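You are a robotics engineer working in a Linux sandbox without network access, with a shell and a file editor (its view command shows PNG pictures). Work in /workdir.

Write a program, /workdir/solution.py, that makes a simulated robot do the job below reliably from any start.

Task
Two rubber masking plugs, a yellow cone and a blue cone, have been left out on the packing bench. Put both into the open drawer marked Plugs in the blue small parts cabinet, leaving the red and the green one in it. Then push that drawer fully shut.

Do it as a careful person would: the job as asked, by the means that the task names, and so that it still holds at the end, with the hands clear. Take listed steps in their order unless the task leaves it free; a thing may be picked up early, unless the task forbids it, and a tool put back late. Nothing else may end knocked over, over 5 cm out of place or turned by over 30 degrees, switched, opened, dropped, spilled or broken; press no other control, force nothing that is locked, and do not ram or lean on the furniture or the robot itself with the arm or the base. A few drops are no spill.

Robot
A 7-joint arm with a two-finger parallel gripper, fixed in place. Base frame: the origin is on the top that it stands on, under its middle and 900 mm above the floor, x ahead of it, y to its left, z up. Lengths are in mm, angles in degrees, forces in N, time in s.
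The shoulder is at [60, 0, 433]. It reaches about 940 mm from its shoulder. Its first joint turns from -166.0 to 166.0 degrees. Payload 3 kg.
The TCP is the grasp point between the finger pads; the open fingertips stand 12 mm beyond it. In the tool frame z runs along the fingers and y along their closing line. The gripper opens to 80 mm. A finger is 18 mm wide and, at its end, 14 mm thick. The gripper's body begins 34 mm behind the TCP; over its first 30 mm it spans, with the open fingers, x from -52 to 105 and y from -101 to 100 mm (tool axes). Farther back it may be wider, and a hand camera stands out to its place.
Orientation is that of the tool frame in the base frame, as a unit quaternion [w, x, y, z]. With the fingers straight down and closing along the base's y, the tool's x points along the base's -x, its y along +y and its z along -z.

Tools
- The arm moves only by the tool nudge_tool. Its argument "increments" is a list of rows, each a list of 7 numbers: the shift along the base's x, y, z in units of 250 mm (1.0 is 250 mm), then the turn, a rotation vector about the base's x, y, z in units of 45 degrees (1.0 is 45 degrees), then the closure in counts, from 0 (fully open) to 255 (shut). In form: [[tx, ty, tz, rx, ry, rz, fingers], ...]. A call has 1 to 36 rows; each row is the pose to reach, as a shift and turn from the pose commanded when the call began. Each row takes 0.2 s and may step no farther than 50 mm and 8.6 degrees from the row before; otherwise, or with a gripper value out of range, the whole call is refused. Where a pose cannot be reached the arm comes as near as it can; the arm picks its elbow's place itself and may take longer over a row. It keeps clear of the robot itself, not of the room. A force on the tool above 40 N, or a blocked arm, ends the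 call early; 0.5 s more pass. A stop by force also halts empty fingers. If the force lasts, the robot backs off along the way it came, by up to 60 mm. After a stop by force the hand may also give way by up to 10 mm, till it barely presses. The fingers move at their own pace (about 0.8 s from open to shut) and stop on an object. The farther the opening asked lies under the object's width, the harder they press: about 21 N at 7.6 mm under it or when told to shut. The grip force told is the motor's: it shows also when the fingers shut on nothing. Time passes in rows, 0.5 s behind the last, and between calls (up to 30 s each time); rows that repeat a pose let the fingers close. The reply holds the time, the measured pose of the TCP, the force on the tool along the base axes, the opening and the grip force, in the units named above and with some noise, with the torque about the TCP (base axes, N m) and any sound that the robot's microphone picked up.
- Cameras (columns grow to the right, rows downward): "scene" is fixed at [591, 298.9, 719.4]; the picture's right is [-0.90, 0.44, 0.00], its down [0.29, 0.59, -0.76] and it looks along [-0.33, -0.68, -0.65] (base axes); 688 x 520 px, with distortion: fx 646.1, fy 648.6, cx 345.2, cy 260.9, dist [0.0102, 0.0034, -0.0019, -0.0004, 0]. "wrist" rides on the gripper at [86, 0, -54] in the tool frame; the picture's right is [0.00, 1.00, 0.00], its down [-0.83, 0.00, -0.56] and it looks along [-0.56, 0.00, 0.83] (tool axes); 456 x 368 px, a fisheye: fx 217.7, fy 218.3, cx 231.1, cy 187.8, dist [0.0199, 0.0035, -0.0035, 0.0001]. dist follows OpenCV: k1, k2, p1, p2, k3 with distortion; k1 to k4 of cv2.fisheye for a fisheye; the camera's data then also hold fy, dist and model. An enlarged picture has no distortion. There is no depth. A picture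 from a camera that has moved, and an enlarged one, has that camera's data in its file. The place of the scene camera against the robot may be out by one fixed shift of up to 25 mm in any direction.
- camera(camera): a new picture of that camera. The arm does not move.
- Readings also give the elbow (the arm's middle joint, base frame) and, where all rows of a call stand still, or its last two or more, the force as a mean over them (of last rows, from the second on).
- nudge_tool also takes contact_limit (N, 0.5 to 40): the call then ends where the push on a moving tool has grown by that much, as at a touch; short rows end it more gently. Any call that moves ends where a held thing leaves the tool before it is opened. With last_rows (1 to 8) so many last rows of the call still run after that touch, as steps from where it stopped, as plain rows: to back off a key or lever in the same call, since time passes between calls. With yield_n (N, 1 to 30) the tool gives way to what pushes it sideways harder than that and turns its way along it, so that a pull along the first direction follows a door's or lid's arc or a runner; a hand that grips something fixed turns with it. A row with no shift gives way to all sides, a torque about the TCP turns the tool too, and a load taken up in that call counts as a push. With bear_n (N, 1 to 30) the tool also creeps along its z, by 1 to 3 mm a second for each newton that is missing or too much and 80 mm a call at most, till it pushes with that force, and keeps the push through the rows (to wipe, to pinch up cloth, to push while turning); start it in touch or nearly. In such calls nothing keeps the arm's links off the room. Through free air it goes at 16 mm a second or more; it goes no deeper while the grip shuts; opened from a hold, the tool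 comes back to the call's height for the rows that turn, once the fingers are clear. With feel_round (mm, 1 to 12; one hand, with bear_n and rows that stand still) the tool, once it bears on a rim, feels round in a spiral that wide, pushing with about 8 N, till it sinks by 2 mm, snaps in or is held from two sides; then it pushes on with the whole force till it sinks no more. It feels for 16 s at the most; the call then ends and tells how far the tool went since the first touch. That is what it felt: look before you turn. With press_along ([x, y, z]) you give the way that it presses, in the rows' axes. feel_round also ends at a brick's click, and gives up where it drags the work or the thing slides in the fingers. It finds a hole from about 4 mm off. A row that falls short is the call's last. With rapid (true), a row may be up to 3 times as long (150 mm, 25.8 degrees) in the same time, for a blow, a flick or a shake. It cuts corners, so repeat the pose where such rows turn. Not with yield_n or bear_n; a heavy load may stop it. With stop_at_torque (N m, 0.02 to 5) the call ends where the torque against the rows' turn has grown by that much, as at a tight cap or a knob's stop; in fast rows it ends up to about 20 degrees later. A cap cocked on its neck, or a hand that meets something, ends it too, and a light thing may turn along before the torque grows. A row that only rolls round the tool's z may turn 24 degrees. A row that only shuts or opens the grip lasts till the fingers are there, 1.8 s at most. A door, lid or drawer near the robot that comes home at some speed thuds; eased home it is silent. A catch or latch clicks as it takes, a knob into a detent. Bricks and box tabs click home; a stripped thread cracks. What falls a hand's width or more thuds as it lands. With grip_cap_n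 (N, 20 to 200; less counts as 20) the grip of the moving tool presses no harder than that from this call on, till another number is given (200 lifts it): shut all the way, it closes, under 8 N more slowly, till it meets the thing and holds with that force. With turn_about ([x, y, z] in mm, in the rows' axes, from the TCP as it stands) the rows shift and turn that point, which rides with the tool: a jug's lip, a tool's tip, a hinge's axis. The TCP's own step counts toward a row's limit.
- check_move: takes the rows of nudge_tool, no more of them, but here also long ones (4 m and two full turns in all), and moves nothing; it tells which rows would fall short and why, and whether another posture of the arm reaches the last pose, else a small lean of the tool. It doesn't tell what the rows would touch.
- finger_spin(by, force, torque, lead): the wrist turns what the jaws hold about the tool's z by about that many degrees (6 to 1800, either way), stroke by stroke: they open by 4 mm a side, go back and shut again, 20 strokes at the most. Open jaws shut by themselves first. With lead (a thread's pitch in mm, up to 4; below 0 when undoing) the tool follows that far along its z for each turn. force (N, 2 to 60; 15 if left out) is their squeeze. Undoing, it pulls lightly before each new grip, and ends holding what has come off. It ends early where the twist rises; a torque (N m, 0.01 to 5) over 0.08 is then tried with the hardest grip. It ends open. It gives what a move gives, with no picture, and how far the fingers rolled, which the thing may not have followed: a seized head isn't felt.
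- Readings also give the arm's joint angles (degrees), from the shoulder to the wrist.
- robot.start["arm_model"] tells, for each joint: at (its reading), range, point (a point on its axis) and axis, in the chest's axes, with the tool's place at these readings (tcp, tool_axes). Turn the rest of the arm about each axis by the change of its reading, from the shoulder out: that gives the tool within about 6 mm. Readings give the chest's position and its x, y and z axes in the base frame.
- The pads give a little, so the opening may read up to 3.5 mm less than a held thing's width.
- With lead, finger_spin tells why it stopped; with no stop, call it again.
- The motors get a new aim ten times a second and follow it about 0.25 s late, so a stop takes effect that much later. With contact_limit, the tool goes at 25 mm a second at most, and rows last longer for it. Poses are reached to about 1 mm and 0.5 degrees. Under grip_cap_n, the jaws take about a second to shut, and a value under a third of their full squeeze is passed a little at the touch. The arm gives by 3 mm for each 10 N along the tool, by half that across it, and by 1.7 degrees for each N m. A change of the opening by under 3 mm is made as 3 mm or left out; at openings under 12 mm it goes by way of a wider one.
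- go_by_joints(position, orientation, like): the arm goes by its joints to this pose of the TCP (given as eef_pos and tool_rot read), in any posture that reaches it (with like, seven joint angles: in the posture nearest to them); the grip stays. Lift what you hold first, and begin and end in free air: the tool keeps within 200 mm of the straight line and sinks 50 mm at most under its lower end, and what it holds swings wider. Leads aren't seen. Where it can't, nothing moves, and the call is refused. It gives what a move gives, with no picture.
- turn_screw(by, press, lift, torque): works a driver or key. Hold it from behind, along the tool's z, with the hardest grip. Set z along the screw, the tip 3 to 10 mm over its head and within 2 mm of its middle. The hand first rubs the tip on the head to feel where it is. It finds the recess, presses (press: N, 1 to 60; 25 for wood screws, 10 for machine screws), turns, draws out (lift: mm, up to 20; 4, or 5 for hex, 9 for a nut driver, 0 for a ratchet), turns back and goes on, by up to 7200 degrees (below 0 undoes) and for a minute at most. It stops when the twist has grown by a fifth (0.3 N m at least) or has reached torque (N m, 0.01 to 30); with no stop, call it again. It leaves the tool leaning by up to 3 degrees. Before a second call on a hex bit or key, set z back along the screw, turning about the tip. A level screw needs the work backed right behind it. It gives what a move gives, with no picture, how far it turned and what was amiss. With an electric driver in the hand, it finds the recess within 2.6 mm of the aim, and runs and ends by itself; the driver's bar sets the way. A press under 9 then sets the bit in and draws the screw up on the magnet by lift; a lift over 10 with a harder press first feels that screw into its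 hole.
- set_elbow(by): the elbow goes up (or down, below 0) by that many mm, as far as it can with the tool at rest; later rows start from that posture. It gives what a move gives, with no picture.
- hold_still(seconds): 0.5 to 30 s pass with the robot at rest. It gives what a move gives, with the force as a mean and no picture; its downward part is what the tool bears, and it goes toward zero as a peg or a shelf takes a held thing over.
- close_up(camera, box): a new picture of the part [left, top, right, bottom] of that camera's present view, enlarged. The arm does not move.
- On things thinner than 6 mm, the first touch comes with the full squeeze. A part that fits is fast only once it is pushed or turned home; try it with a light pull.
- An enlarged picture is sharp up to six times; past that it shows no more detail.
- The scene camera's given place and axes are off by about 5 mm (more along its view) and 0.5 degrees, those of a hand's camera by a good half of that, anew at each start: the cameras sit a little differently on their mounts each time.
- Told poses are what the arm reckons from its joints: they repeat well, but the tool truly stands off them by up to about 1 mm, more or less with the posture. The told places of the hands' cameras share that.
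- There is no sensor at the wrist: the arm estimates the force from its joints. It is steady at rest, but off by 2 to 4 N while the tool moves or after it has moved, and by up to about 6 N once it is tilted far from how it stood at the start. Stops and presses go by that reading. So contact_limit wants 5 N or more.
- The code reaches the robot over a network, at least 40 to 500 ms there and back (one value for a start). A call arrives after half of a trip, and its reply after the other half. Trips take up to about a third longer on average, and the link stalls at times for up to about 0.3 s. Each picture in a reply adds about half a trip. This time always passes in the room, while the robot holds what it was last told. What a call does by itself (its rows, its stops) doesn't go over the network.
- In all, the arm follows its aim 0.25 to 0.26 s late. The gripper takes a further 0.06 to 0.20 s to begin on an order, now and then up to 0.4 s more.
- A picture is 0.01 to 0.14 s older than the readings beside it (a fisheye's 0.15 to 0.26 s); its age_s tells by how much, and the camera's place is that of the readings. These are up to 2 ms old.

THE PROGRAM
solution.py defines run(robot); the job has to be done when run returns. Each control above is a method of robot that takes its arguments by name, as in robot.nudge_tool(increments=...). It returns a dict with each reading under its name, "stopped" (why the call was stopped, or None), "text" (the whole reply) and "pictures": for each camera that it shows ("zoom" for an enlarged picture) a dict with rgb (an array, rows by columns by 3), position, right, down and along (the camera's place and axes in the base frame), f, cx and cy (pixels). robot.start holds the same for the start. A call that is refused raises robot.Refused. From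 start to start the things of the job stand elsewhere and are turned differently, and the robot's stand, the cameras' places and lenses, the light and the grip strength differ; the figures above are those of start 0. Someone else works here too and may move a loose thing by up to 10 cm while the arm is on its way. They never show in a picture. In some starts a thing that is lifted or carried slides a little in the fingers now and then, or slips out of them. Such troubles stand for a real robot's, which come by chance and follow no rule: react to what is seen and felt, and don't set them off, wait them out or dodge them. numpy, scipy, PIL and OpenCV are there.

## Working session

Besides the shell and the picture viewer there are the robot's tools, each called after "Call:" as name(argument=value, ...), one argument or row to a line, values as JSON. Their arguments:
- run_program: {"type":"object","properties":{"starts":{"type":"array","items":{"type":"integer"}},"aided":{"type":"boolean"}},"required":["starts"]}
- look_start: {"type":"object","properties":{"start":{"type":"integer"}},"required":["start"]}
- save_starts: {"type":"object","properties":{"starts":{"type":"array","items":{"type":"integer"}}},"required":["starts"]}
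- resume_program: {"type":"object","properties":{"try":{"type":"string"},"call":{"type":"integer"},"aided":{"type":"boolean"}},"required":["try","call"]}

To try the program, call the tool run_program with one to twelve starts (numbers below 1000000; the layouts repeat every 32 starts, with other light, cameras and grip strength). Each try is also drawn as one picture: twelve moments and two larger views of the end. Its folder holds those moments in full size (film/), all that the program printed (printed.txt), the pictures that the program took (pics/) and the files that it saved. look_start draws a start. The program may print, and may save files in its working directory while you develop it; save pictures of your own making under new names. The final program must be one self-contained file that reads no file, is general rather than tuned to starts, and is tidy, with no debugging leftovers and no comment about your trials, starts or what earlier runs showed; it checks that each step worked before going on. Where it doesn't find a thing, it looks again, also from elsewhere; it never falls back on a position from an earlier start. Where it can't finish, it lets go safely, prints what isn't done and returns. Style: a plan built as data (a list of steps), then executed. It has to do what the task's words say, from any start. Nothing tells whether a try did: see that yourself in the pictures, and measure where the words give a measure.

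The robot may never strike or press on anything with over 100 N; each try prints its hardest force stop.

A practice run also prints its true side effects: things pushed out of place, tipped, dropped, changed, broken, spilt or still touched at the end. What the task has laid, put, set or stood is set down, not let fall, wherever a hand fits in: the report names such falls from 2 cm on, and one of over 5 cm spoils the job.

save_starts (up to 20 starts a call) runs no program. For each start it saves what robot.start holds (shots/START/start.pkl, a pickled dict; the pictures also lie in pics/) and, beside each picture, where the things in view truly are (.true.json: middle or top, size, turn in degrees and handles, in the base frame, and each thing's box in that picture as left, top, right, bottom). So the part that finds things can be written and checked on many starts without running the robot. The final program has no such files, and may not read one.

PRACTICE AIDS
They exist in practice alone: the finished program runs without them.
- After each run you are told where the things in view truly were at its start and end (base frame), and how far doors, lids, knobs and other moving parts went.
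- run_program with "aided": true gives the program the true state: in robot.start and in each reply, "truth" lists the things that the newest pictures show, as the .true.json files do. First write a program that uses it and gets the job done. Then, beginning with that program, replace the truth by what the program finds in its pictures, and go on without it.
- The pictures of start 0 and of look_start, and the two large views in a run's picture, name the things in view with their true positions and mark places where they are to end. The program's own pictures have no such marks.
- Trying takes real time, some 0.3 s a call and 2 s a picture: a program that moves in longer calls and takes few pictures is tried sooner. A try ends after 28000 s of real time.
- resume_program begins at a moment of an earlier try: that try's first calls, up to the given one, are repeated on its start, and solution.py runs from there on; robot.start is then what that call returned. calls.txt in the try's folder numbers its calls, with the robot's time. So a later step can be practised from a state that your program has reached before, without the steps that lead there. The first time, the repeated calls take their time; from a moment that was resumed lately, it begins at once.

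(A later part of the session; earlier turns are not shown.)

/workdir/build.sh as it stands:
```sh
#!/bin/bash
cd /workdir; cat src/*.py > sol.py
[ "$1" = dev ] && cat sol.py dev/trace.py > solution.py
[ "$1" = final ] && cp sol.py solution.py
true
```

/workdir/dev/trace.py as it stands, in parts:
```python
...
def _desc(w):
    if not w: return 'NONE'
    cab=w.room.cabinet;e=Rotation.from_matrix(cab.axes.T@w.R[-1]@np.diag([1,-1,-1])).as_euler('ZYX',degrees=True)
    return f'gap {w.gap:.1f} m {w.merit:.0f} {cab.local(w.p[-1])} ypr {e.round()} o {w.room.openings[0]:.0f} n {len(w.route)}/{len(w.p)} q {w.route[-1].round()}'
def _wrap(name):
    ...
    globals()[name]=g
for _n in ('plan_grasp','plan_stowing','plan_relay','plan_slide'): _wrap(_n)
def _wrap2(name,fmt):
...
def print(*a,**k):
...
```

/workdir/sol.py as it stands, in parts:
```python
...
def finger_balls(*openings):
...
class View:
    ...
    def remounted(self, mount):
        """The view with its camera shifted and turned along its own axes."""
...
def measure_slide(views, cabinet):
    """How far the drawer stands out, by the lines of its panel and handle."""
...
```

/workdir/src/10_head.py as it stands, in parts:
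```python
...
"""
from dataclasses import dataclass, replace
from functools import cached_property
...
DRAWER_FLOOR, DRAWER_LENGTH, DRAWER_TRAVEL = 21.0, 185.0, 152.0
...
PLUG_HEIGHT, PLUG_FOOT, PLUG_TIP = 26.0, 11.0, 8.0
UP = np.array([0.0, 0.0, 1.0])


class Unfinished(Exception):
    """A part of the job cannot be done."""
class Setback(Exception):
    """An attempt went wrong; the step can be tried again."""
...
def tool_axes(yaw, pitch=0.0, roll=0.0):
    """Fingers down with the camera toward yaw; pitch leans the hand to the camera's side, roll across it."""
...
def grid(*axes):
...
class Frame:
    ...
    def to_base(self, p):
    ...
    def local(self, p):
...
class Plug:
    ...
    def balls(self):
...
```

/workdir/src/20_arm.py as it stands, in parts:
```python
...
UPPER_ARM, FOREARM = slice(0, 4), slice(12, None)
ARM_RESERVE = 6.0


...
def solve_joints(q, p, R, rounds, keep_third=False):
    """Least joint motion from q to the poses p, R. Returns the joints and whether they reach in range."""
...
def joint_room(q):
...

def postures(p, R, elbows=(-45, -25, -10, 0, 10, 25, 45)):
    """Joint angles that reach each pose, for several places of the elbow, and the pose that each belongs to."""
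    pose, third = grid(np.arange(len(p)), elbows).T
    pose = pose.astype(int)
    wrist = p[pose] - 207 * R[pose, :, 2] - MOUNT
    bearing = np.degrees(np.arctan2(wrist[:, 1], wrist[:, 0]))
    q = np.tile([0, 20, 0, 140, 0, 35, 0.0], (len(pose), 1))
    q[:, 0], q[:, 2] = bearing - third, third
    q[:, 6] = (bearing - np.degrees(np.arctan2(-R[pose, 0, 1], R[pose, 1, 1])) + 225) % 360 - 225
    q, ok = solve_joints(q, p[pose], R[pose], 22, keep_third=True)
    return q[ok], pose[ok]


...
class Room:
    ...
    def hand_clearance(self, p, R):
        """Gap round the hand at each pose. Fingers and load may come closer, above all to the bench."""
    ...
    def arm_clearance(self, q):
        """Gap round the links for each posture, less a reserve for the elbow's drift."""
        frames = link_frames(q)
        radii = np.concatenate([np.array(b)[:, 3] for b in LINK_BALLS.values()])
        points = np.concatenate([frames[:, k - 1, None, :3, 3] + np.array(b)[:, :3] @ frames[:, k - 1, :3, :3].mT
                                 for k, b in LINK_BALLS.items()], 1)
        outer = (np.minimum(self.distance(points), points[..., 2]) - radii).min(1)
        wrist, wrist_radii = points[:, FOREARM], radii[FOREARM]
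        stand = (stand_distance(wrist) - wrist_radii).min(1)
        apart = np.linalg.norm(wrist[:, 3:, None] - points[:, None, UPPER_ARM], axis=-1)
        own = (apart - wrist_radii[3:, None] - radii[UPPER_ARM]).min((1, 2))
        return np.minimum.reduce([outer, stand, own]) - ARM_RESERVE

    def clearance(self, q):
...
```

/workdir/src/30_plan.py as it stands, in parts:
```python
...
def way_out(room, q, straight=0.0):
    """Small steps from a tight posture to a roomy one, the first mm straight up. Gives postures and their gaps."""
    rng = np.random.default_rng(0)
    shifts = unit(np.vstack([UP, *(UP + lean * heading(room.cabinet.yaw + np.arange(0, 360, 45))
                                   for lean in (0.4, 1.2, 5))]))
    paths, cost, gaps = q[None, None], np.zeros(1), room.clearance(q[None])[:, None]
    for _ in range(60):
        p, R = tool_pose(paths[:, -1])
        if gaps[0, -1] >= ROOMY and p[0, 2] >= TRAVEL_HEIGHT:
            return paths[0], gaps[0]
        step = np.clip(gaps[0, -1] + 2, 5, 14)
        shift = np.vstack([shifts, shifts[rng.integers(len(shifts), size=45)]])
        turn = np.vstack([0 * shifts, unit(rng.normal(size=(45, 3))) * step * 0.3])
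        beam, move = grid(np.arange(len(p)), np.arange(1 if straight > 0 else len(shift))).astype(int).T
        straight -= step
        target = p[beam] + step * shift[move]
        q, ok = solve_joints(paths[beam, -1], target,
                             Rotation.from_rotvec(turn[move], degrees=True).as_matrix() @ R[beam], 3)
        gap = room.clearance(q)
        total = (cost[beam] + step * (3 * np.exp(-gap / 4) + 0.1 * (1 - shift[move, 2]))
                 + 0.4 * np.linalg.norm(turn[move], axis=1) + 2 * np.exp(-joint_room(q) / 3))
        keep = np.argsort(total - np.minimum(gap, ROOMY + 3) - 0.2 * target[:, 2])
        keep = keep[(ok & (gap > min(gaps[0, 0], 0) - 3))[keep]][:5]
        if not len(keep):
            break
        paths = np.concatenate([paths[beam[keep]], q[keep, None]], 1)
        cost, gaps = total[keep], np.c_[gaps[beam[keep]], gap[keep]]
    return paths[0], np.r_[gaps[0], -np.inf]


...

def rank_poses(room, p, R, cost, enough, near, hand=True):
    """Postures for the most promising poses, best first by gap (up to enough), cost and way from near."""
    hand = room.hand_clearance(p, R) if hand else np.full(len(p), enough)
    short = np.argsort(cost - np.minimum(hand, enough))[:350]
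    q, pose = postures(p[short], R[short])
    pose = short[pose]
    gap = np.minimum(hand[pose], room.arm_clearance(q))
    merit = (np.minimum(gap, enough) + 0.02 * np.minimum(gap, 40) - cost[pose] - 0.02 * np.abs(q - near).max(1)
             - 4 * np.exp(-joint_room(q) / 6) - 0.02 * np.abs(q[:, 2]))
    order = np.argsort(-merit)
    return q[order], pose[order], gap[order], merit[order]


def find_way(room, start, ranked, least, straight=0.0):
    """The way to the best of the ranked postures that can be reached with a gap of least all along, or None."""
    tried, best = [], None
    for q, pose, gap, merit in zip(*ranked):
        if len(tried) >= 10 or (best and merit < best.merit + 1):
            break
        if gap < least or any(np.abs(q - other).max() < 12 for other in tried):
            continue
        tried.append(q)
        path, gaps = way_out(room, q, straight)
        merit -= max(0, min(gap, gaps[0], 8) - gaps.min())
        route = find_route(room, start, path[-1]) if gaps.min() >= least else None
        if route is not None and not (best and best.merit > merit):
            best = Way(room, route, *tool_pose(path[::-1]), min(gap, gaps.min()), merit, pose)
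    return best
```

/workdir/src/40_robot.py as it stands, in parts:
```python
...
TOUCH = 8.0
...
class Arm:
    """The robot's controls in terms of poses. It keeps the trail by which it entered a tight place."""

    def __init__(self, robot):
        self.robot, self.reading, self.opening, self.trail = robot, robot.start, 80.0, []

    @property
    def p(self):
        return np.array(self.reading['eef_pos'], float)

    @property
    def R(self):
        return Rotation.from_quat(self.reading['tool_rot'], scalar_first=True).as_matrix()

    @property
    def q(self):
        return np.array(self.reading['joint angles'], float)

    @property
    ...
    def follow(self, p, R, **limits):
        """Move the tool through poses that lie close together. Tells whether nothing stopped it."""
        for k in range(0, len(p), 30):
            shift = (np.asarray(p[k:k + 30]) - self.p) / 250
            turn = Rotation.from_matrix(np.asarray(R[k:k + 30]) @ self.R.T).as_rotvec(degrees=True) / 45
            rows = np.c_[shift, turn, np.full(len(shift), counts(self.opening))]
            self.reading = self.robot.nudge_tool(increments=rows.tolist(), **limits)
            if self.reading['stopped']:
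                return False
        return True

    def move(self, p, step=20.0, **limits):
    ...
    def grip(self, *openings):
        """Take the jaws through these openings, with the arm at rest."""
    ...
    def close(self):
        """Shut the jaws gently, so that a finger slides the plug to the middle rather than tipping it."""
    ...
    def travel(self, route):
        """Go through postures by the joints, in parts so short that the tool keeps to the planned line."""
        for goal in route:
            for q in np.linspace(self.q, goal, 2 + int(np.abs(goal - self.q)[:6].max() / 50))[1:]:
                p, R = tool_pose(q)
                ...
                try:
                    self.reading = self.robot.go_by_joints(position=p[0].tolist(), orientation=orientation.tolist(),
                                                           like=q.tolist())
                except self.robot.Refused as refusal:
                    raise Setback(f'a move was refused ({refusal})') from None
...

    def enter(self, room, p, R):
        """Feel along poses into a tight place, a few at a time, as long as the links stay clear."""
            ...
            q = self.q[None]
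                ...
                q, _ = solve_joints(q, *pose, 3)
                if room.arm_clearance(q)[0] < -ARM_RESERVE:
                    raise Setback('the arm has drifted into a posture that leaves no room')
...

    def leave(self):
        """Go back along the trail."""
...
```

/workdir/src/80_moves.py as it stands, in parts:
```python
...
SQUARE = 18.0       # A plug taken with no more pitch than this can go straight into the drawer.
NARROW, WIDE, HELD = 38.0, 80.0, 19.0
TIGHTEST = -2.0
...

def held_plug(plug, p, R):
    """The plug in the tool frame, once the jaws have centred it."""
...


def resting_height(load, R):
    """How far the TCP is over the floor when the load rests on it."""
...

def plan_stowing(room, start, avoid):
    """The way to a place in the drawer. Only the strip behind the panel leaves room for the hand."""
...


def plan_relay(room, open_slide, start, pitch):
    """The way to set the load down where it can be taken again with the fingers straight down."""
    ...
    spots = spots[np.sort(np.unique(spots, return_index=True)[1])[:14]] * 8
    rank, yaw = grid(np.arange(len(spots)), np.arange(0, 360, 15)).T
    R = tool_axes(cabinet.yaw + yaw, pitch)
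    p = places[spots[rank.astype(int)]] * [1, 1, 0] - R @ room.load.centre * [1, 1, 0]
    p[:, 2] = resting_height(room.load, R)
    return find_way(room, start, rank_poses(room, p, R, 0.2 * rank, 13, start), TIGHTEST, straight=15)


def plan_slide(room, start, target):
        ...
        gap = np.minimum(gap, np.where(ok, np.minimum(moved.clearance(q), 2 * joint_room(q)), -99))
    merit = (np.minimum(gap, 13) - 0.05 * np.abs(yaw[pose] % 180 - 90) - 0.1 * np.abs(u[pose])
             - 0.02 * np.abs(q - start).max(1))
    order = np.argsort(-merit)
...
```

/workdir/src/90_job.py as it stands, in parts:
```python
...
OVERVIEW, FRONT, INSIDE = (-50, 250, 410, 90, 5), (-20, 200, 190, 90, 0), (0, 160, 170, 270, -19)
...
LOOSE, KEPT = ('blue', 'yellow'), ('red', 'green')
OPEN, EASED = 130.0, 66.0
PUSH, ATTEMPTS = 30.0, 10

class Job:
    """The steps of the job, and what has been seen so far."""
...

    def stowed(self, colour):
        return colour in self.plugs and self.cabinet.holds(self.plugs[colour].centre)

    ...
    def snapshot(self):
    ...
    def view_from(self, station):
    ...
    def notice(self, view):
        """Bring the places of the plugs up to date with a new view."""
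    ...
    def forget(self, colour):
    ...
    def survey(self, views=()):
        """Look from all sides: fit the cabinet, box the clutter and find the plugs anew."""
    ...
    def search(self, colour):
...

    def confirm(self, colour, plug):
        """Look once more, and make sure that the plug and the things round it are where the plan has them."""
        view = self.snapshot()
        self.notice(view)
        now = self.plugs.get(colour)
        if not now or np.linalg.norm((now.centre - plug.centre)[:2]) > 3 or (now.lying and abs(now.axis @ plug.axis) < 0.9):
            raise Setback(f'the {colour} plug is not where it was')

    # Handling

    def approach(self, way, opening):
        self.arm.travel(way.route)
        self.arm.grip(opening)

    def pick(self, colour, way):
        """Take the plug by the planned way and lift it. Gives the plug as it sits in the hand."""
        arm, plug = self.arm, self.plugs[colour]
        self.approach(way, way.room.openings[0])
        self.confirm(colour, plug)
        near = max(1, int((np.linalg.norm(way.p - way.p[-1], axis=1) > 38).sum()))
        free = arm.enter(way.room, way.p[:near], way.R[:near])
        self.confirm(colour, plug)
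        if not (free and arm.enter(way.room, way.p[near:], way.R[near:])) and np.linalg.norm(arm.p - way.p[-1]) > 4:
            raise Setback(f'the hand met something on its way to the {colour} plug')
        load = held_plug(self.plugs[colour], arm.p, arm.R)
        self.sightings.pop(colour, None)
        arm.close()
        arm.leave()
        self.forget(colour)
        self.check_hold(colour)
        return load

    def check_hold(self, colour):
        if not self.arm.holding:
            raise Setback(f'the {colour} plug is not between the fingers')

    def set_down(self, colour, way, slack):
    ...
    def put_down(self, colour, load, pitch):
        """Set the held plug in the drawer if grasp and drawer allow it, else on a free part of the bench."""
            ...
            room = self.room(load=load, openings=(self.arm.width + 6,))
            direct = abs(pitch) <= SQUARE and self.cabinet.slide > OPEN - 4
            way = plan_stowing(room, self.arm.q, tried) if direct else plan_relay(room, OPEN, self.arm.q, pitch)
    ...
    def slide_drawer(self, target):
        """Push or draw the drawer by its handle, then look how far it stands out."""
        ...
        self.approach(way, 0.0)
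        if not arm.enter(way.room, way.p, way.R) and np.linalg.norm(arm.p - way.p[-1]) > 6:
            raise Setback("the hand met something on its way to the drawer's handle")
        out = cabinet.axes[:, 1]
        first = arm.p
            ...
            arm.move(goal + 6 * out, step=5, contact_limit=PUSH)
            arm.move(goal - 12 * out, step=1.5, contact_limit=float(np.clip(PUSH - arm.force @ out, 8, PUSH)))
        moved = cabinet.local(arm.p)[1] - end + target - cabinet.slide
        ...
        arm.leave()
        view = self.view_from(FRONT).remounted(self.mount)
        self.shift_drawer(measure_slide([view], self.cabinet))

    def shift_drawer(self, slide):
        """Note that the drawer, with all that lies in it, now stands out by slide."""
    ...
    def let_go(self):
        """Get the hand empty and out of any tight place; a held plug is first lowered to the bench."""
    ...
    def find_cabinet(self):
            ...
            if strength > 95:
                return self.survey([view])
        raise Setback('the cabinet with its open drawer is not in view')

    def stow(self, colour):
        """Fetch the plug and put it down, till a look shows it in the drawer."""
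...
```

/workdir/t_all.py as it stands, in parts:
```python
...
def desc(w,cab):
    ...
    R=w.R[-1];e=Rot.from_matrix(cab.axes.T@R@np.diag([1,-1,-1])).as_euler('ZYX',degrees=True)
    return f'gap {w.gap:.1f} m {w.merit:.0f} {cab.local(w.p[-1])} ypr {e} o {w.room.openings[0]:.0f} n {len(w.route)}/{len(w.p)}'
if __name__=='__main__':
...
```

```bash
cd /workdir; cat > ed.py <<'E'
def sub(f,a,b):
    f='/workdir/src/'+f;s=open(f).read();assert s.count(a)==1,(f,a,s.count(a));open(f,'w').write(s.replace(a,b))
def between(f,a,b,new):
    f='/workdir/src/'+f;s=open(f).read();assert s.count(a)==1,(f,a,s.count(a));i=s.index(a);j=s.index(b,i+1) if b else len(s);open(f,'w').write(s[:i]+new+s[j:])
E
python - <<'E'
from ed import *
sub('20_arm.py',"ARM_RESERVE = 6.0\n","")
sub('20_arm.py',"return np.minimum.reduce([outer, stand, own]) - ARM_RESERVE","return 0.85 * np.minimum.reduce([outer, stand, own]) - 2.5")
sub('40_robot.py',"< -ARM_RESERVE:","< -4.5:")
sub('20_arm.py',"elbows=(-45, -25, -10, 0, 10, 25, 45)","elbows=(-65, -45, -25, -10, 0, 10, 25, 45, 65)")
sub('10_head.py',"UP = np.array([0.0, 0.0, 1.0])\n","UP = np.array([0.0, 0.0, 1.0])\nRANDOM = np.random.default_rng(0)\n")
sub('30_plan.py','''    rng = np.random.default_rng(0)
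    shifts''','''    shifts''')
sub('30_plan.py','''    rng = np.random.default_rng(0)
    u, v''','''    u, v''')
s=open('src/30_plan.py').read().replace('rng.','RANDOM.');open('src/30_plan.py','w').write(s)
between('30_plan.py','def rank_poses','def find_way','''def gap_worth(gap, enough):
    """What a gap is worth: much while it is tight, little once it is enough."""
    return np.minimum(gap, enough) + 1.5 * np.minimum(gap - 6, 0) + 0.02 * np.minimum(gap, 40)


def posture_cost(q, near):
    return 0.02 * np.abs(q - near).max(1) + 4 * np.exp(-joint_room(q) / 6) + 0.02 * np.abs(q[:, 2])


def rank_poses(room, p, R, cost, enough, near, hand=True, most=350):
    """Postures for the most promising poses, best first. Also gives the pose, gap and merit of each."""
    hand = room.hand_clearance(p, R) if hand else np.full(len(p), enough)
    short = np.argsort(cost - gap_worth(hand, enough))[:most]
    q, pose = postures(p[short], R[short])
    pose = short[pose]
    gap = np.minimum(hand[pose], room.arm_clearance(q))
    merit = gap_worth(gap, enough) - cost[pose] - posture_cost(q, near)
    order = np.argsort(-merit)
    return q[order], pose[order], gap[order], merit[order]


''')
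sub('30_plan.py',"merit -= max(0, min(gap, gaps[0], 8) - gaps.min())","merit -= max(0, gap_worth(min(gap, gaps[0]), 8) - gap_worth(gaps.min(), 99))")
between('80_moves.py','NARROW, WIDE, HELD','def held_plug','''NARROW, WIDE, HELD = 36.0, 80.0, 19.0
FINGERTIP, DEEP, SHALLOW = 12.0, 17.0, 5.0
TIGHTEST = -3.0


def grasp_poses(plug, x):
    """Poses and costs for rows of yaw, pitch, roll, the depth of the grip and a shift along the pads."""
    yaw, pitch, roll, depth, along = x.T
    R = tool_axes(yaw, pitch, roll)
    middle = plug.centre + np.outer(PLUG_HEIGHT / 2 - depth / 2, UP)
    back = FINGERTIP - depth / 2 - PLUG_TIP * np.abs(R[:, 2, 1])
    p = middle - R[..., 2] * back[:, None] + R[..., 0] * along[:, None]
    cost = (0.05 * np.abs(pitch) + 3 * (np.abs(pitch) > SQUARE) + 0.13 * np.abs(roll) + 0.6 * np.abs(along)
            + 0.2 * (DEEP - depth) + 0.03 * (DEEP - depth) ** 2)
    if plug.lying:
        turn = np.degrees(np.arcsin(np.abs(R[..., 1] @ plug.axis)))
        skew = np.minimum(turn, 90 - turn)
        cost += 0.015 * skew ** 2 + 3 * (turn > 45) + 4 * np.maximum(DEEP - 3 - depth, 0)
    return p, R, cost


def unlike(q):
    """The first postures of a list, leaving out those that have three close ones before them."""
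    keep = []
    for k in range(len(q)):
        if len(keep) < 30 and (np.abs(q[keep] - q[k]).max(1) < 25).sum() < 3:
            keep.append(k)
    return keep


def rank_grasps(room, plug, near):
    """Rank the plain grasps of a plug. Where those are tight, search all that can hold it and refine the best."""
    room = replace(room, openings=(NARROW, HELD))
    x = grid(np.arange(0, 360, 7.5) + room.cabinet.yaw % 7.5, np.arange(-60, 46, 15), [0], [DEEP], [0])
    q, pose, gap, merit = ranked = rank_poses(room, *grasp_poses(plug, x), 13, near)
    if len(gap) and gap[0] >= 11:
        return ranked
    low, high = [-360, -70, -30, SHALLOW, -5], [360, 70, 30, DEEP, 5]
    x = np.vstack([x, RANDOM.uniform(low, high, (12000, 5))])
    q, pose, gap, merit = rank_poses(room, *grasp_poses(plug, x), 13, near, most=1500)
    x = x[pose]
    for spread in 0.8 ** np.arange(14):
        x, q, gap, merit = (a[unlike(q)] for a in (x, q, gap, merit))
        noise = RANDOM.normal(size=(30 * len(x), 6)) * spread * [6, 5, 5, 2, 1.5, 10]
        varied = np.clip(x.repeat(30, 0) + noise[:, :5], low, high)
        p, R, cost = grasp_poses(plug, varied)
        joints, ok = solve_joints(q.repeat(30, 0) + np.outer(noise[:, 5], np.eye(7)[2]), p, R, 8, keep_third=True)
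        gaps = room.clearance(joints[ok])
        merits = gap_worth(gaps, 13) - cost[ok] - posture_cost(joints[ok], near)
        order = np.argsort(-np.r_[merit, merits])
        x, q, gap, merit = (np.concatenate(pair)[order]
                            for pair in ((x, varied[ok]), (q, joints[ok]), (gap, gaps), (merit, merits)))
    return q, np.arange(len(q)), gap, merit


def plan_grasp(room, plug, start):
    """The best way to a grasp, or None."""
    with_plug = replace(room, plugs=room.plugs + (plug,), openings=(NARROW,))
    return find_way(with_plug, start, rank_grasps(room, plug, start), TIGHTEST)


''')
sub('80_moves.py','''    rank, yaw = grid(np.arange(len(spots)), np.arange(0, 360, 15)).T
    R = tool_axes(cabinet.yaw + yaw, pitch)''','''    rank, yaw, tilt = grid(np.arange(len(spots)), np.arange(0, 360, 15), [0, 10, 20]).T
    R = tool_axes(cabinet.yaw + yaw, pitch - np.sign(pitch) * tilt)''')
sub('80_moves.py',"rank_poses(room, p, R, 0.2 * rank, 13, start)","rank_poses(room, p, R, 0.2 * (rank + tilt), 13, start)")
sub('80_moves.py',"merit = (np.minimum(gap, 13) - 0.05 * np.abs(yaw[pose] % 180 - 90) - 0.1 * np.abs(u[pose])\n             - 0.02 * np.abs(q - start).max(1))","merit = gap_worth(gap, 13) - 0.05 * np.abs(yaw[pose] % 180 - 90) - 0.1 * np.abs(u[pose]) - posture_cost(q, start)")
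E
./build.sh; sed -i 's/ o {w.room.openings\[0\]:.0f}//' t_all.py; (python t_all.py 3 27 6 > v/o1.txt &  python t_all.py 19 29 31 > v/o2.txt; wait); cat v/o1.txt v/o2.txt
```

```text
3 b gap 9.1 m 6 [-116.  194.   20.] ypr [135. -16.  10.] n 1/8 4s | stow 4.5 [-17.  98.  44.] 1/11 4s
3 y gap -1.9 m -26 [-305.  118.   30.] ypr [ 90. -18.  17.] n 2/20 8s | stow 6.1 [17. 98. 53.] 2/10 8s
    shut gap 6.5 m 9 [ -0. 186.  49.] ypr [-60. -52.   0.] n 1/6 48 1s
27 b gap 10.2 m 5 [-181.   91.   21.] ypr [52. 30. -0.] n 2/8 2s 
    relay gap 12.7 m 12 [-119.  212.   21.] ypr [60. 30. -0.] n 1/7 | stow 4.0 [-16.  98.  42.] 2/11 3s
27 y gap 6.2 m -3 [-314.   91.   26.] ypr [-64.  -7. -27.] n 2/14 4s | stow 4.5 [17. 98. 48.] 2/11 4s
    shut gap 6.5 m 8 [ 12. 186.  49.] ypr [-120.  -52.    0.] n 1/6 48 0s
6 b gap 10.5 m 11 [-162.  140.   21.] ypr [-165.  -15.    0.] n 1/8 0s | stow 4.5 [-16.  98.  44.] 2/11 1s
6 y gap 7.3 m -3 [-383.  131.   21.] ypr [161. -49.  20.] n 2/11 4s 
    relay gap 14.3 m 13 [-198.  211.   21.] ypr [-165.  -49.    0.] n 1/7 | stow 4.0 [16. 98. 42.] 2/11 5s
    shut gap 6.5 m 9 [ -0. 186.  49.] ypr [-60. -52.   0.] n 1/6 48 1s
19 b gap 11.2 m 10 [-68. 197.  21.] ypr [90.  0.  0.] n 1/7 1s | stow 4.0 [-16.  98.  42.] 1/11 1s
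19 y gap 3.4 m -15 [-268.  210.   27.] ypr [159. -53. -18.] n 2/11 4s 
    relay gap 15.7 m 5 [-160.  148.   30.] ypr [-75. -33.   0.] n 2/7 | stow 4.0 [17. 98. 42.] 1/11 5s
    shut gap 6.5 m 8 [ 12. 186.  49.] ypr [-120.  -52.    0.] n 1/6 48 1s
29 b gap 1.7 m -8 [-54. 141.  21.] ypr [-89. -15.  -3.] n 1/13 4s | stow 4.5 [-17.  98.  44.] 2/11 4s
29 y gap 10.6 m 8 [-187.  239.   21.] ypr [ 7. 15. -0.] n 2/8 1s | stow 4.5 [17. 98. 44.] 2/11 1s
    shut gap 6.5 m 8 [ 12. 186.  49.] ypr [-120.  -52.    0.] n 1/6 48 0s
31 b gap 5.6 m -0 [-94. 112.  26.] ypr [ 11. -12.   0.] n 2/11 4s | stow 4.6 [-17.  98.  49.] 2/11 4s
31 y gap 10.6 m 12 [-187.  199.   21.] ypr [ 90. -15.  -0.] n 1/7 0s | stow 4.5 [16. 98. 44.] 2/11 1s
    shut gap 6.5 m 9 [ -0. 186.  49.] ypr [-60. -52.   0.] n 1/6 48 1s
```

```bash
cd /workdir; python - <<'E'
from ed import *
between('80_moves.py','def plan_stowing','def plan_relay','''def way_into_drawer(room, start, p):
    """The way straight down to p. Only the strip behind the panel leaves room for the hand, and only crosswise."""
    bare, R = replace(room, plugs=()), tool_axes([room.cabinet.yaw + 90])
    return find_way(bare, start, rank_poses(bare, p[None], R, np.zeros(1), 15, start, hand=False), TIGHTEST, 80)


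def strip(cabinet):
    return np.arange(STRIP_BACK, max(cabinet.slide - 26, STRIP_BACK + 1))


def plan_stowing(room, start, avoid):
    """The way to a place in the drawer where load and fingers are clear of the walls and of the other plugs."""
    cabinet, R = room.cabinet, tool_axes(room.cabinet.yaw + 90)
    reach = STRIP_HALF - room.openings[0] / 2
    spots = grid(np.linspace(-reach, reach, 13), strip(cabinet),
                 [max(DRAWER_FLOOR + resting_height(room.load, R), STRIP_LOW)])
    p = cabinet.to_base(spots)
    own = np.vstack([finger_balls(*room.openings), room.load.balls()])
    other = np.vstack([plug.balls() for plug in room.plugs] + [(0, 0, 1e4, 0)])
    apart = np.linalg.norm((p[:, None] + own[:, :3] @ R.T)[:, :, None] - other[:, :3], axis=-1)
    apart = (apart - own[:, 3:] - other[:, 3]).min((1, 2))
    cost = -np.minimum(apart, 7) + 0.15 * np.abs(np.abs(spots[:, 0]) - 11) + 0.15 * np.abs(spots[:, 1] - 98)
    for place in avoid:
        cost += 4 * (np.linalg.norm((p - place)[:, :2], axis=1) < 5)
    return way_into_drawer(room, start, p[cost.argmin()])


def plan_sweep(room, start, plug):
    """The way for shut fingers to come down beside a plug in the drawer, and where they end to push it aside."""
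    cabinet = room.cabinet
    u, v, _ = cabinet.local(plug.centre)
    side, v = np.copysign(1, u), np.clip(v, *strip(cabinet)[[3, -3]])
    first, last = cabinet.to_base([[side * max(abs(u) - 33, 2 - STRIP_HALF), v, STRIP_LOW + 1],
                                   [side * 11, v, STRIP_LOW + 1]])
    return way_into_drawer(room, start, first), last


''')
sub('80_moves.py',"TIGHTEST = -3.0\n","STRIP_BACK, STRIP_HALF, STRIP_LOW = 92.0, 28.0, 40.5\nTIGHTEST = -3.0\n")
sub('80_moves.py',"side, v = np.copysign(1, u), np.clip(v, *strip(cabinet)[[3, -3]])","side, v = np.copysign(1, u), np.clip(v, STRIP_BACK + 3, cabinet.slide - 29)")
sub('80_moves.py','''def strip(cabinet):
    return np.arange(STRIP_BACK, max(cabinet.slide - 26, STRIP_BACK + 1))


''','')
sub('80_moves.py',"strip(cabinet),","np.arange(STRIP_BACK, cabinet.slide - 26),")
between('40_robot.py',"                try:\n","                if self.reading['stopped']:\n                    raise","""                self.reading = self.robot.go_by_joints(position=p[0].tolist(), orientation=orientation.tolist(),
                                                       like=q.tolist())
""")
between('90_job.py','    def confirm','    def check_hold','''    def confirm(self, colour, plug):
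        """Look once more. Tells whether the plug is just where the plan has it."""
        self.notice(self.snapshot())
        now = self.plugs.get(colour)
        if not now or np.linalg.norm((now.centre - plug.centre)[:2]) > 12:
            raise Setback(f'the {colour} plug is not where it was')
        return np.linalg.norm((now.centre - plug.centre)[:2]) < 3 and abs(now.axis @ plug.axis) > 0.9

    # Handling

    def approach(self, way, opening):
        self.arm.travel(way.route)
        self.arm.grip(opening)

    def reach(self, way, what, part=slice(None)):
        p, R = way.p[part], way.R[part]
        if not self.arm.enter(way.room, p, R) and np.linalg.norm(self.arm.p - p[-1]) > 4:
            raise Setback(f'the hand met something on its way to {what}')

    def pick(self, colour, way):
        """Take the plug and lift it. Gives it as it sits in the hand, or None if a closer look asks for a new plan."""
        arm, plug = self.arm, self.plugs[colour]
        near = max(1, int((np.linalg.norm(way.p - way.p[-1], axis=1) > 38).sum()))
        self.approach(way, NARROW)
        for part in (slice(near), slice(near, None)):
            if not self.confirm(colour, plug):
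                return arm.leave()
            self.reach(way, f'the {colour} plug', part)
        load = held_plug(self.plugs[colour], arm.p, arm.R)
        self.forget(colour)
        arm.close()
        arm.leave()
        self.check_hold(colour)
        return load

''')
sub('90_job.py','''        if not arm.enter(way.room, way.p, way.R) and np.linalg.norm(arm.p - way.p[-1]) > 6:
            raise Setback("the hand met something on its way to the drawer's handle")
''','''        self.reach(way, "the drawer's handle")
''')
sub('90_job.py',"goal - 12 * out","goal - 14 * out")
sub('90_job.py','''        view = self.view_from(FRONT).remounted(self.mount)
        self.shift_drawer(measure_slide([view], self.cabinet))
''','''        seen = measure_slide([self.view_from(FRONT).remounted(self.mount)], self.cabinet)
        if abs(seen - self.cabinet.slide) > 12:
            self.shift_drawer(seen)
''')
between('90_job.py','    def stow(self, colour)',None,'''    def choose_grasp(self, colour):
        """Plan the grasp with the drawer open or, where that is much roomier, with the drawer eased in."""
        def plan(slide):
            room = self.room([colour], cabinet=replace(self.cabinet, slide=slide))
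            return plan_grasp(room, self.plugs[colour], self.arm.q)

        slide = self.cabinet.slide
        way = plan(slide if self.open else OPEN)
        if not way or way.gap < (5 if self.open else 9):
            eased = plan(slide if slide < EASED + 10 else EASED)
            if eased and (not way or eased.gap > way.gap + 4):
                return eased
        if not way:
            raise Setback(f'the hand has no room to take the {colour} plug')
        return way

    def stow(self, colour):
        """Fetch the plug and put it down, till a look shows it in the drawer."""
        self.search(colour)
        if self.stowed(colour):
            return True
        way = self.choose_grasp(colour)
        if way.room.cabinet != self.cabinet:
            self.slide_drawer(way.room.cabinet.slide)
            self.stale = True
        elif load := self.pick(colour, way):
            if self.put_down(colour, load, np.degrees(np.arcsin(-way.R[-1, 2, 0]))):
                self.forget(colour)
                self.notice(self.view_from(INSIDE))
        return False

    def make_room(self, colour):
        """Push the plug toward the drawer's wall, so that the fingers fit in beside it with the next one."""
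        arm, plug = self.arm, self.search(colour)
        u, v, _ = self.cabinet.local(plug.centre)
        if abs(u) > 24 or v < STRIP_BACK - 12:
            return True
        way, end = plan_sweep(self.room(openings=(0.0,)), arm.q, plug)
        if not way:
            raise Setback('there is no way into the drawer')
        self.approach(way, 0.0)
        self.reach(way, f'the side of the {colour} plug')
        arm.move(end, step=5, contact_limit=TOUCH)
        arm.move(way.p[-1], step=10)
        arm.leave()
        self.forget(colour)
        self.notice(self.view_from(INSIDE))
        return False

    def check_drawer(self):
        """Make sure that all four plugs are seen in the drawer."""
        self.notice(self.view_from(INSIDE))
        for colour in LOOSE:
            if not self.stowed(colour):
                self.stow(colour)
                return False
        return True

    def shut(self):
        self.slide_drawer(0)
        return self.cabinet.slide < 2


PLAN = [
    ('find the cabinet and the plugs', Job.find_cabinet, ()),
    ('put the blue plug into the drawer', Job.stow, ('blue',)),
    ('make room beside it', Job.make_room, ('blue',)),
    ('put the yellow plug into the drawer', Job.stow, ('yellow',)),
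    ('see that the plugs are in the drawer', Job.check_drawer, ()),
    ('push the drawer shut', Job.shut, ()),
]


def carry_out(job, step, args):
    """Repeat a step till it reports that its aim is reached. After a setback, look at everything anew."""
    trouble = 'it did not get there'
    for _ in range(ATTEMPTS):
        try:
            if job.stale:
                job.let_go()
                if job.cabinet:
                    job.survey()
            if step(job, *args):
                return
        except (Setback, job.robot.Refused) as setback:
            trouble, job.stale = setback, True
            print(f'  setback: {setback}')
    raise Unfinished(trouble)


def run(robot):
    job = Job(robot)
    for done, (name, step, args) in enumerate(PLAN):
        try:
            carry_out(job, step, args)
            print(f'done: {name}')
        except Unfinished as reason:
            print(f"not done ({reason}): {'; '.join(name for name, _, _ in PLAN[done:])}")
            with suppress(Setback, Unfinished, robot.Refused):
                job.let_go()
            return
''')
sub('10_head.py',"from dataclasses","from contextlib import suppress\nfrom dataclasses")
sub('90_job.py',"                return self.survey([view])\n","                self.survey([view])\n                return True\n")
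sub('90_job.py',"and self.cabinet.slide > OPEN - 4","and self.open")
sub('90_job.py',"    def stowed(self, colour):","    @property\n    def open(self):\n        return self.cabinet.slide > OPEN - 5\n\n    def stowed(self, colour):")
sub('90_job.py',"PUSH, ATTEMPTS = 30.0, 10","PUSH, ATTEMPTS = 30.0, 14")
E
sed -i "s/'plan_relay','plan_slide')/'plan_relay','plan_slide','plan_sweep')/; s/ o {w.room.openings\[0\]:.0f}/ s {cab.slide:.0f}/" dev/trace.py; ./build.sh dev; python -c "import sol"
```

```text
(no output)
```

Call:
run_program(
  starts=[3,19,27,29],
)

```text
start 3: the program ran to its end; ended at 919 s after 352 calls; force stops 0; side effects: none; picture: runs/014_start3/film.png
truly, at the start (base frame, mm): masking cone middle [155.0, 106.0, 13.0], turned -20.0 degrees; parts plugs top [245.0, 413.0, 21.0], turned -90.0 degrees; masking cone middle [76.0, 293.0, 13.0], turned 0.0 degrees; plugs parts drawer middle [211.0, 413.0, 40.0], slid to 130.0 (shut 0.0, open 152.0); packing paper wad middle [-35.0, 432.0, 21.0]; size four parts drawer middle [341.0, 576.0, 298.0], slid to 0.0 (shut 0.0, open 152.0); size five parts drawer middle [341.0, 413.0, 298.0], slid to 0.0 (shut 0.0, open 152.0); shipping carton middle [10.0, 710.0, 50.0], turned -90.0 degrees; circlips parts drawer middle [341.0, 576.0, 212.0], slid to 0.0 (shut 0.0, open 152.0); rivets parts drawer middle [341.0, 413.0, 212.0], slid to 0.0 (shut 0.0, open 152.0); masking cone middle [204.0, 416.0, 34.0], turned -90.0 degrees; size three parts drawer middle [341.0, 739.0, 298.0], slid to 0.0 (shut 0.0, open 152.0); sample box middle [-20.0, 279.0, 22.0], turned -100.0 degrees; lamps parts drawer middle [341.0, 576.0, 126.0], slid to 0.0 (shut 0.0, open 152.0)
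truly, at the end (base frame, mm): masking cone middle [155.0, 106.0, 13.0], turned -20.0 degrees; parts plugs top [245.0, 413.0, 21.0], turned -90.0 degrees; masking cone middle [175.0, 380.0, 34.0], turned -45.0 degrees; plugs parts drawer middle [211.0, 413.0, 40.0], slid to 130.0 (shut 0.0, open 152.0); tips parts drawer middle [341.0, 87.0, 126.0], slid to 0.0 (shut 0.0, open 152.0); springs parts drawer middle [341.0, 87.0, 212.0], slid to 0.0 (shut 0.0, open 152.0); ties parts drawer middle [341.0, 250.0, 126.0], slid to 0.0 (shut 0.0, open 152.0); keys parts drawer middle [341.0, 87.0, 40.0], slid to 0.0 (shut 0.0, open 152.0); pins parts drawer middle [341.0, 250.0, 212.0], slid to 0.0 (shut 0.0, open 152.0); shims parts drawer middle [341.0, 250.0, 40.0], slid to -0.0 (shut 0.0, open 152.0); size eight parts drawer middle [341.0, 87.0, 298.0], slid to 0.0 (shut 0.0, open 152.0); size six parts drawer middle [341.0, 250.0, 298.0], slid to 0.0 (shut 0.0, open 152.0); sample box middle [-20.0, 279.0, 22.0], turned -100.0 degrees; collets parts drawer middle [341.0, -76.0, 126.0], slid to 0.0 (shut 0.0, open 152.0); seals parts drawer middle [341.0, -76.0, 212.0], slid to 0.0 (shut 0.0, open 152.0); masking cone middle [204.0, 416.0, 34.0], turned -90.0 degrees
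truly, parts that move: plugs parts drawer slides from 0 (shut) to 152 (open) mm: 130 at the start, 130 to 130 on the way, 130 at the end; size four parts drawer slides from 0 (shut) to 152 (open) mm: 0 at the start, 0 to 0 on the way, 0 at the end; size five parts drawer slides from 0 (shut) to 152 (open) mm: 0 at the start, 0 to 0 on the way, 0 at the end; circlips parts drawer slides from 0 (shut) to 152 (open) mm: 0 at the start, 0 to 0 on the way, 0 at the end; rivets parts drawer slides from 0 (shut) to 152 (open) mm: 0 at the start, 0 to 0 on the way, 0 at the end; size three parts drawer slides from 0 (shut) to 152 (open) mm: 0 at the start, 0 to 0 on the way, 0 at the end; lamps parts drawer slides from 0 (shut) to 152 (open) mm: 0 at the start, 0 to 0 on the way, 0 at the end; size six parts drawer slides from 0 (shut) to 152 (open) mm: 0 at the start, 0 to 0 on the way, 0 at the end
done: find the cabinet and the plugs
done: put the blue plug into the drawer
done: make room beside it
  setback: the yellow plug is not between the fingers
  setback: row 1 steps farther than a row can; nothing moved
  setback: row 1 steps farther than a row can; nothing moved
  setback: row 1 steps farther than a row can; nothing moved
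  setback: the arm has drifted into a posture that leaves no room
  setback: row 1 steps farther than a row can; nothing moved
  setback: row 1 steps farther than a row can; nothing moved
  setback: row 1 steps farther than a row can; nothing moved
  setback: the yellow plug is not between the fingers
  setback: row 1 steps farther than a row can; nothing moved
  setback: row 1 steps farther than a row can; nothing moved
  setback: it found no way there; nothing moved
  setback: row 1 steps farther than a row can; nothing moved
  setback: row 1 steps farther than a row can; nothing moved
not done (row 1 steps farther than a row can; nothing moved): put the yellow plug into the drawer; see that the plugs are in the drawer; push the drawer shut

start 19: the program ran to its end; ended at 733 s after 320 calls; force stops 0; side effects: none; picture: runs/014_start19/film.png
truly, at the start (base frame, mm): masking cone middle [144.0, 57.0, 13.0], turned -93.0 degrees; parts plugs top [465.0, 119.0, 21.0], turned -135.0 degrees; masking cone middle [298.0, 189.0, 13.0], turned -46.0 degrees; plugs parts drawer middle [441.0, 142.0, 40.0], slid to 130.0 (shut 0.0, open 152.0); packing paper wad middle [281.0, 331.0, 21.0]; shipping carton middle [509.0, 495.0, 50.0], turned -135.0 degrees; sample box middle [178.0, 206.0, 22.0], turned -145.0 degrees; masking cone middle [438.0, 149.0, 34.0], turned -135.0 degrees; size four parts drawer middle [649.0, 166.0, 298.0], slid to 0.0 (shut 0.0, open 152.0); size five parts drawer middle [533.0, 51.0, 298.0], slid to 0.0 (shut 0.0, open 152.0)
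truly, at the end (base frame, mm): masking cone middle [144.0, 57.0, 13.0], turned -93.0 degrees; parts plugs top [465.0, 119.0, 21.0], turned -135.0 degrees; masking cone middle [392.0, 144.0, 34.0], turned -90.0 degrees; plugs parts drawer middle [441.0, 142.0, 40.0], slid to 130.0 (shut 0.0, open 152.0); sample box middle [178.0, 206.0, 22.0], turned -145.0 degrees; masking cone middle [438.0, 149.0, 34.0], turned -135.0 degrees; packing paper wad middle [281.0, 331.0, 21.0]; ties parts drawer middle [418.0, -65.0, 126.0], slid to 0.0 (shut 0.0, open 152.0); shims parts drawer middle [418.0, -65.0, 40.0], slid to -0.0 (shut 0.0, open 152.0); pins parts drawer middle [418.0, -65.0, 212.0], slid to 0.0 (shut 0.0, open 152.0); tips parts drawer middle [303.0, -180.0, 126.0], slid to 0.0 (shut 0.0, open 152.0); masking cone middle [493.0, 89.0, 34.0], turned -138.0 degrees; keys parts drawer middle [303.0, -180.0, 40.0], slid to 0.0 (shut 0.0, open 152.0); springs parts drawer middle [303.0, -180.0, 212.0], slid to 0.0 (shut 0.0, open 152.0); size six parts drawer middle [418.0, -65.0, 298.0], slid to 0.0 (shut 0.0, open 152.0); clips parts drawer middle [533.0, 51.0, 126.0], slid to 0.0 (shut 0.0, open 152.0)
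truly, parts that move: plugs parts drawer slides from 0 (shut) to 152 (open) mm: 130 at the start, 130 to 130 on the way, 130 at the end; size four parts drawer slides from 0 (shut) to 152 (open) mm: 0 at the start, 0 to 0 on the way, 0 at the end; size five parts drawer slides from 0 (shut) to 152 (open) mm: 0 at the start, 0 to 0 on the way, 0 at the end; size six parts drawer slides from 0 (shut) to 152 (open) mm: 0 at the start, 0 to 0 on the way, 0 at the end; rivets parts drawer slides from 0 (shut) to 152 (open) mm: 0 at the start, 0 to 0 on the way, 0 at the end; pins parts drawer slides from 0 (shut) to 152 (open) mm: 0 at the start, 0 to 0 on the way, 0 at the end; circlips parts drawer slides from 0 (shut) to 152 (open) mm: 0 at the start, 0 to 0 on the way, 0 at the end; clips parts drawer slides from 0 (shut) to 152 (open) mm: 0 at the start, 0 to 0 on the way, 0 at the end
done: find the cabinet and the plugs
done: put the blue plug into the drawer
done: make room beside it
  setback: the yellow plug is not between the fingers
  setback: the yellow plug is not between the fingers
  setback: the yellow plug is not between the fingers
  setback: the yellow plug is not between the fingers
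  setback: the yellow plug is not between the fingers
  setback: the yellow plug is not between the fingers
  setback: the yellow plug is not between the fingers
  setback: the yellow plug is not between the fingers
  setback: the yellow plug is not between the fingers
  setback: the yellow plug is not between the fingers
  setback: the yellow plug is not between the fingers
  setback: the yellow plug is not between the fingers
  setback: the yellow plug is not between the fingers
  setback: the yellow plug is not between the fingers
not done (the yellow plug is not between the fingers): put the yellow plug into the drawer; see that the plugs are in the drawer; push the drawer shut

start 27: the program ran to its end; ended at 226 s after 105 calls; force stops 0; side effects: none; picture: runs/014_start27/film.png
truly, at the start (base frame, mm): masking cone middle [-61.0, -199.0, 13.0], turned 166.0 degrees; parts plugs top [119.0, -465.0, 21.0], turned 135.0 degrees; masking cone middle [33.0, -293.0, 13.0], turned 53.0 degrees; plugs parts drawer middle [143.0, -441.0, 40.0], slid to 130.0 (shut 0.0, open 152.0); size four parts drawer middle [166.0, -649.0, 298.0], slid to 0.0 (shut 0.0, open 152.0); size five parts drawer middle [51.0, -533.0, 298.0], slid to 0.0 (shut 0.0, open 152.0); circlips parts drawer middle [166.0, -649.0, 212.0], slid to 0.0 (shut 0.0, open 152.0); rivets parts drawer middle [51.0, -533.0, 212.0], slid to 0.0 (shut 0.0, open 152.0); packing paper wad middle [331.0, -281.0, 21.0]; size three parts drawer middle [281.0, -764.0, 298.0], slid to 0.0 (shut 0.0, open 152.0); size six parts drawer middle [-64.0, -418.0, 298.0], slid to 0.0 (shut 0.0, open 152.0); masking cone middle [149.0, -438.0, 34.0], turned 135.0 degrees; shipping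 carton middle [495.0, -509.0, 50.0], turned 135.0 degrees; lamps parts drawer middle [166.0, -649.0, 126.0], slid to 0.0 (shut 0.0, open 152.0); clips parts drawer middle [51.0, -533.0, 126.0], slid to 0.0 (shut 0.0, open 152.0); washers parts drawer middle [281.0, -764.0, 212.0], slid to 0.0 (shut 0.0, open 152.0)
truly, at the end (base frame, mm): plugs parts drawer middle [51.0, -533.0, 40.0], slid to -0.0 (shut 0.0, open 152.0); packing paper wad middle [331.0, -281.0, 21.0]; rivets parts drawer middle [51.0, -533.0, 212.0], slid to 0.0 (shut 0.0, open 152.0); sample box middle [215.0, -110.0, 22.0], turned 125.0 degrees; clips parts drawer middle [51.0, -533.0, 126.0], slid to 0.0 (shut 0.0, open 152.0); size five parts drawer middle [51.0, -533.0, 298.0], slid to 0.0 (shut 0.0, open 152.0); pins parts drawer middle [-64.0, -418.0, 212.0], slid to 0.0 (shut 0.0, open 152.0); ties parts drawer middle [-64.0, -418.0, 126.0], slid to 0.0 (shut 0.0, open 152.0); size six parts drawer middle [-64.0, -418.0, 298.0], slid to 0.0 (shut 0.0, open 152.0); circlips parts drawer middle [166.0, -649.0, 212.0], slid to 0.0 (shut 0.0, open 152.0); lamps parts drawer middle [166.0, -649.0, 126.0], slid to 0.0 (shut 0.0, open 152.0); shims parts drawer middle [-64.0, -418.0, 40.0], slid to 0.0 (shut 0.0, open 152.0); size four parts drawer middle [166.0, -649.0, 298.0], slid to 0.0 (shut 0.0, open 152.0); caps parts drawer middle [166.0, -649.0, 40.0], slid to 0.0 (shut 0.0, open 152.0); shipping carton middle [495.0, -509.0, 50.0], turned 135.0 degrees; springs parts drawer middle [-180.0, -303.0, 212.0], slid to 0.0 (shut 0.0, open 152.0)
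truly, parts that move: plugs parts drawer slides from 0 (shut) to 152 (open) mm: 130 at the start, -0 to 130.1 on the way, -0 at the end; size four parts drawer slides from 0 (shut) to 152 (open) mm: 0 at the start, 0 to 0 on the way, 0 at the end; size five parts drawer slides from 0 (shut) to 152 (open) mm: 0 at the start, 0 to 0 on the way, 0 at the end; circlips parts drawer slides from 0 (shut) to 152 (open) mm: 0 at the start, 0 to 0 on the way, 0 at the end; rivets parts drawer slides from 0 (shut) to 152 (open) mm: 0 at the start, 0 to 0 on the way, 0 at the end; size three parts drawer slides from 0 (shut) to 152 (open) mm: 0 at the start, 0 to 0 on the way, 0 at the end; size six parts drawer slides from 0 (shut) to 152 (open) mm: 0 at the start, 0 to 0 on the way, 0 at the end; lamps parts drawer slides from 0 (shut) to 152 (open) mm: 0 at the start, 0 to 0 on the way, 0 at the end
done: find the cabinet and the plugs
  setback: there is no way to the drawer's handle
done: put the blue plug into the drawer
done: make room beside it
done: put the yellow plug into the drawer
done: see that the plugs are in the drawer
done: push the drawer shut

start 29: the program ran to its end; ended at 400 s after 182 calls; force stops 0; side effects: none; picture: runs/014_start29/film.png
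truly, at the start (base frame, mm): masking cone middle [135.0, -183.0, 13.0], turned 36.0 degrees; parts plugs top [119.0, -465.0, 21.0], turned 135.0 degrees; masking cone middle [160.0, -348.0, 13.0], turned 4.0 degrees; plugs parts drawer middle [143.0, -441.0, 40.0], slid to 130.0 (shut 0.0, open 152.0); size five parts drawer middle [51.0, -533.0, 298.0], slid to 0.0 (shut 0.0, open 152.0); small hex bolt middle [0.0, -587.0, 283.0], turned 146.0 degrees; size six parts drawer middle [-64.0, -418.0, 298.0], slid to 0.0 (shut 0.0, open 152.0); hex bolt middle [-117.0, -471.0, 283.0], turned 147.0 degrees; rivets parts drawer middle [51.0, -533.0, 212.0], slid to 0.0 (shut 0.0, open 152.0); pins parts drawer middle [-64.0, -418.0, 212.0], slid to 0.0 (shut 0.0, open 152.0); size four parts drawer middle [166.0, -649.0, 298.0], slid to 0.0 (shut 0.0, open 152.0); hex bolt middle [-236.0, -356.0, 285.0], turned 127.0 degrees; size eight parts drawer middle [-180.0, -303.0, 298.0], slid to 0.0 (shut 0.0, open 152.0); clips parts drawer middle [51.0, -533.0, 126.0], slid to 0.0 (shut 0.0, open 152.0); circlips parts drawer middle [166.0, -649.0, 212.0], slid to 0.0 (shut 0.0, open 152.0); ties parts drawer middle [-64.0, -418.0, 126.0], slid to 0.0 (shut 0.0, open 152.0)
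truly, at the end (base frame, mm): plugs parts drawer middle [51.0, -533.0, 40.0], slid to -0.0 (shut 0.0, open 152.0); packing paper wad middle [331.0, -281.0, 21.0]; rivets parts drawer middle [51.0, -533.0, 212.0], slid to 0.0 (shut 0.0, open 152.0); sample box middle [207.0, -118.0, 22.0], turned 125.0 degrees; clips parts drawer middle [51.0, -533.0, 126.0], slid to 0.0 (shut 0.0, open 152.0); size five parts drawer middle [51.0, -533.0, 298.0], slid to 0.0 (shut 0.0, open 152.0); ties parts drawer middle [-64.0, -418.0, 126.0], slid to 0.0 (shut 0.0, open 152.0); circlips parts drawer middle [166.0, -649.0, 212.0], slid to 0.0 (shut 0.0, open 152.0); lamps parts drawer middle [166.0, -649.0, 126.0], slid to 0.0 (shut 0.0, open 152.0); shims parts drawer middle [-64.0, -418.0, 40.0], slid to -0.0 (shut 0.0, open 152.0); size four parts drawer middle [166.0, -649.0, 298.0], slid to 0.0 (shut 0.0, open 152.0); caps parts drawer middle [166.0, -649.0, 40.0], slid to 0.0 (shut 0.0, open 152.0); shipping carton middle [495.0, -509.0, 50.0], turned 135.0 degrees; steel shim middle [-116.0, -472.0, 22.0], turned 143.0 degrees; springs parts drawer middle [-180.0, -303.0, 212.0], slid to 0.0 (shut 0.0, open 152.0); spray nozzle middle [-176.0, -300.0, 128.0], turned 123.0 degrees
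truly, parts that move: plugs parts drawer slides from 0 (shut) to 152 (open) mm: 130 at the start, -0 to 130 on the way, -0 at the end; size five parts drawer slides from 0 (shut) to 152 (open) mm: 0 at the start, 0 to 0 on the way, 0 at the end; size six parts drawer slides from 0 (shut) to 152 (open) mm: 0 at the start, 0 to 0 on the way, 0 at the end; rivets parts drawer slides from 0 (shut) to 152 (open) mm: 0 at the start, 0 to 0 on the way, 0 at the end; pins parts drawer slides from 0 (shut) to 152 (open) mm: 0 at the start, 0 to 0 on the way, 0 at the end; size four parts drawer slides from 0 (shut) to 152 (open) mm: 0 at the start, 0 to 0 on the way, 0 at the end; size eight parts drawer slides from 0 (shut) to 152 (open) mm: 0 at the start, 0 to 0 on the way, 0 at the end; clips parts drawer slides from 0 (shut) to 152 (open) mm: 0 at the start, 0 to 0 on the way, 0 at the end
done: find the cabinet and the plugs
  setback: there is no way to the drawer's handle
  setback: there is no way to the drawer's handle
  setback: the blue plug is not where it was
done: put the blue plug into the drawer
done: make room beside it
done: put the yellow plug into the drawer
done: see that the plugs are in the drawer
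done: push the drawer shut
```

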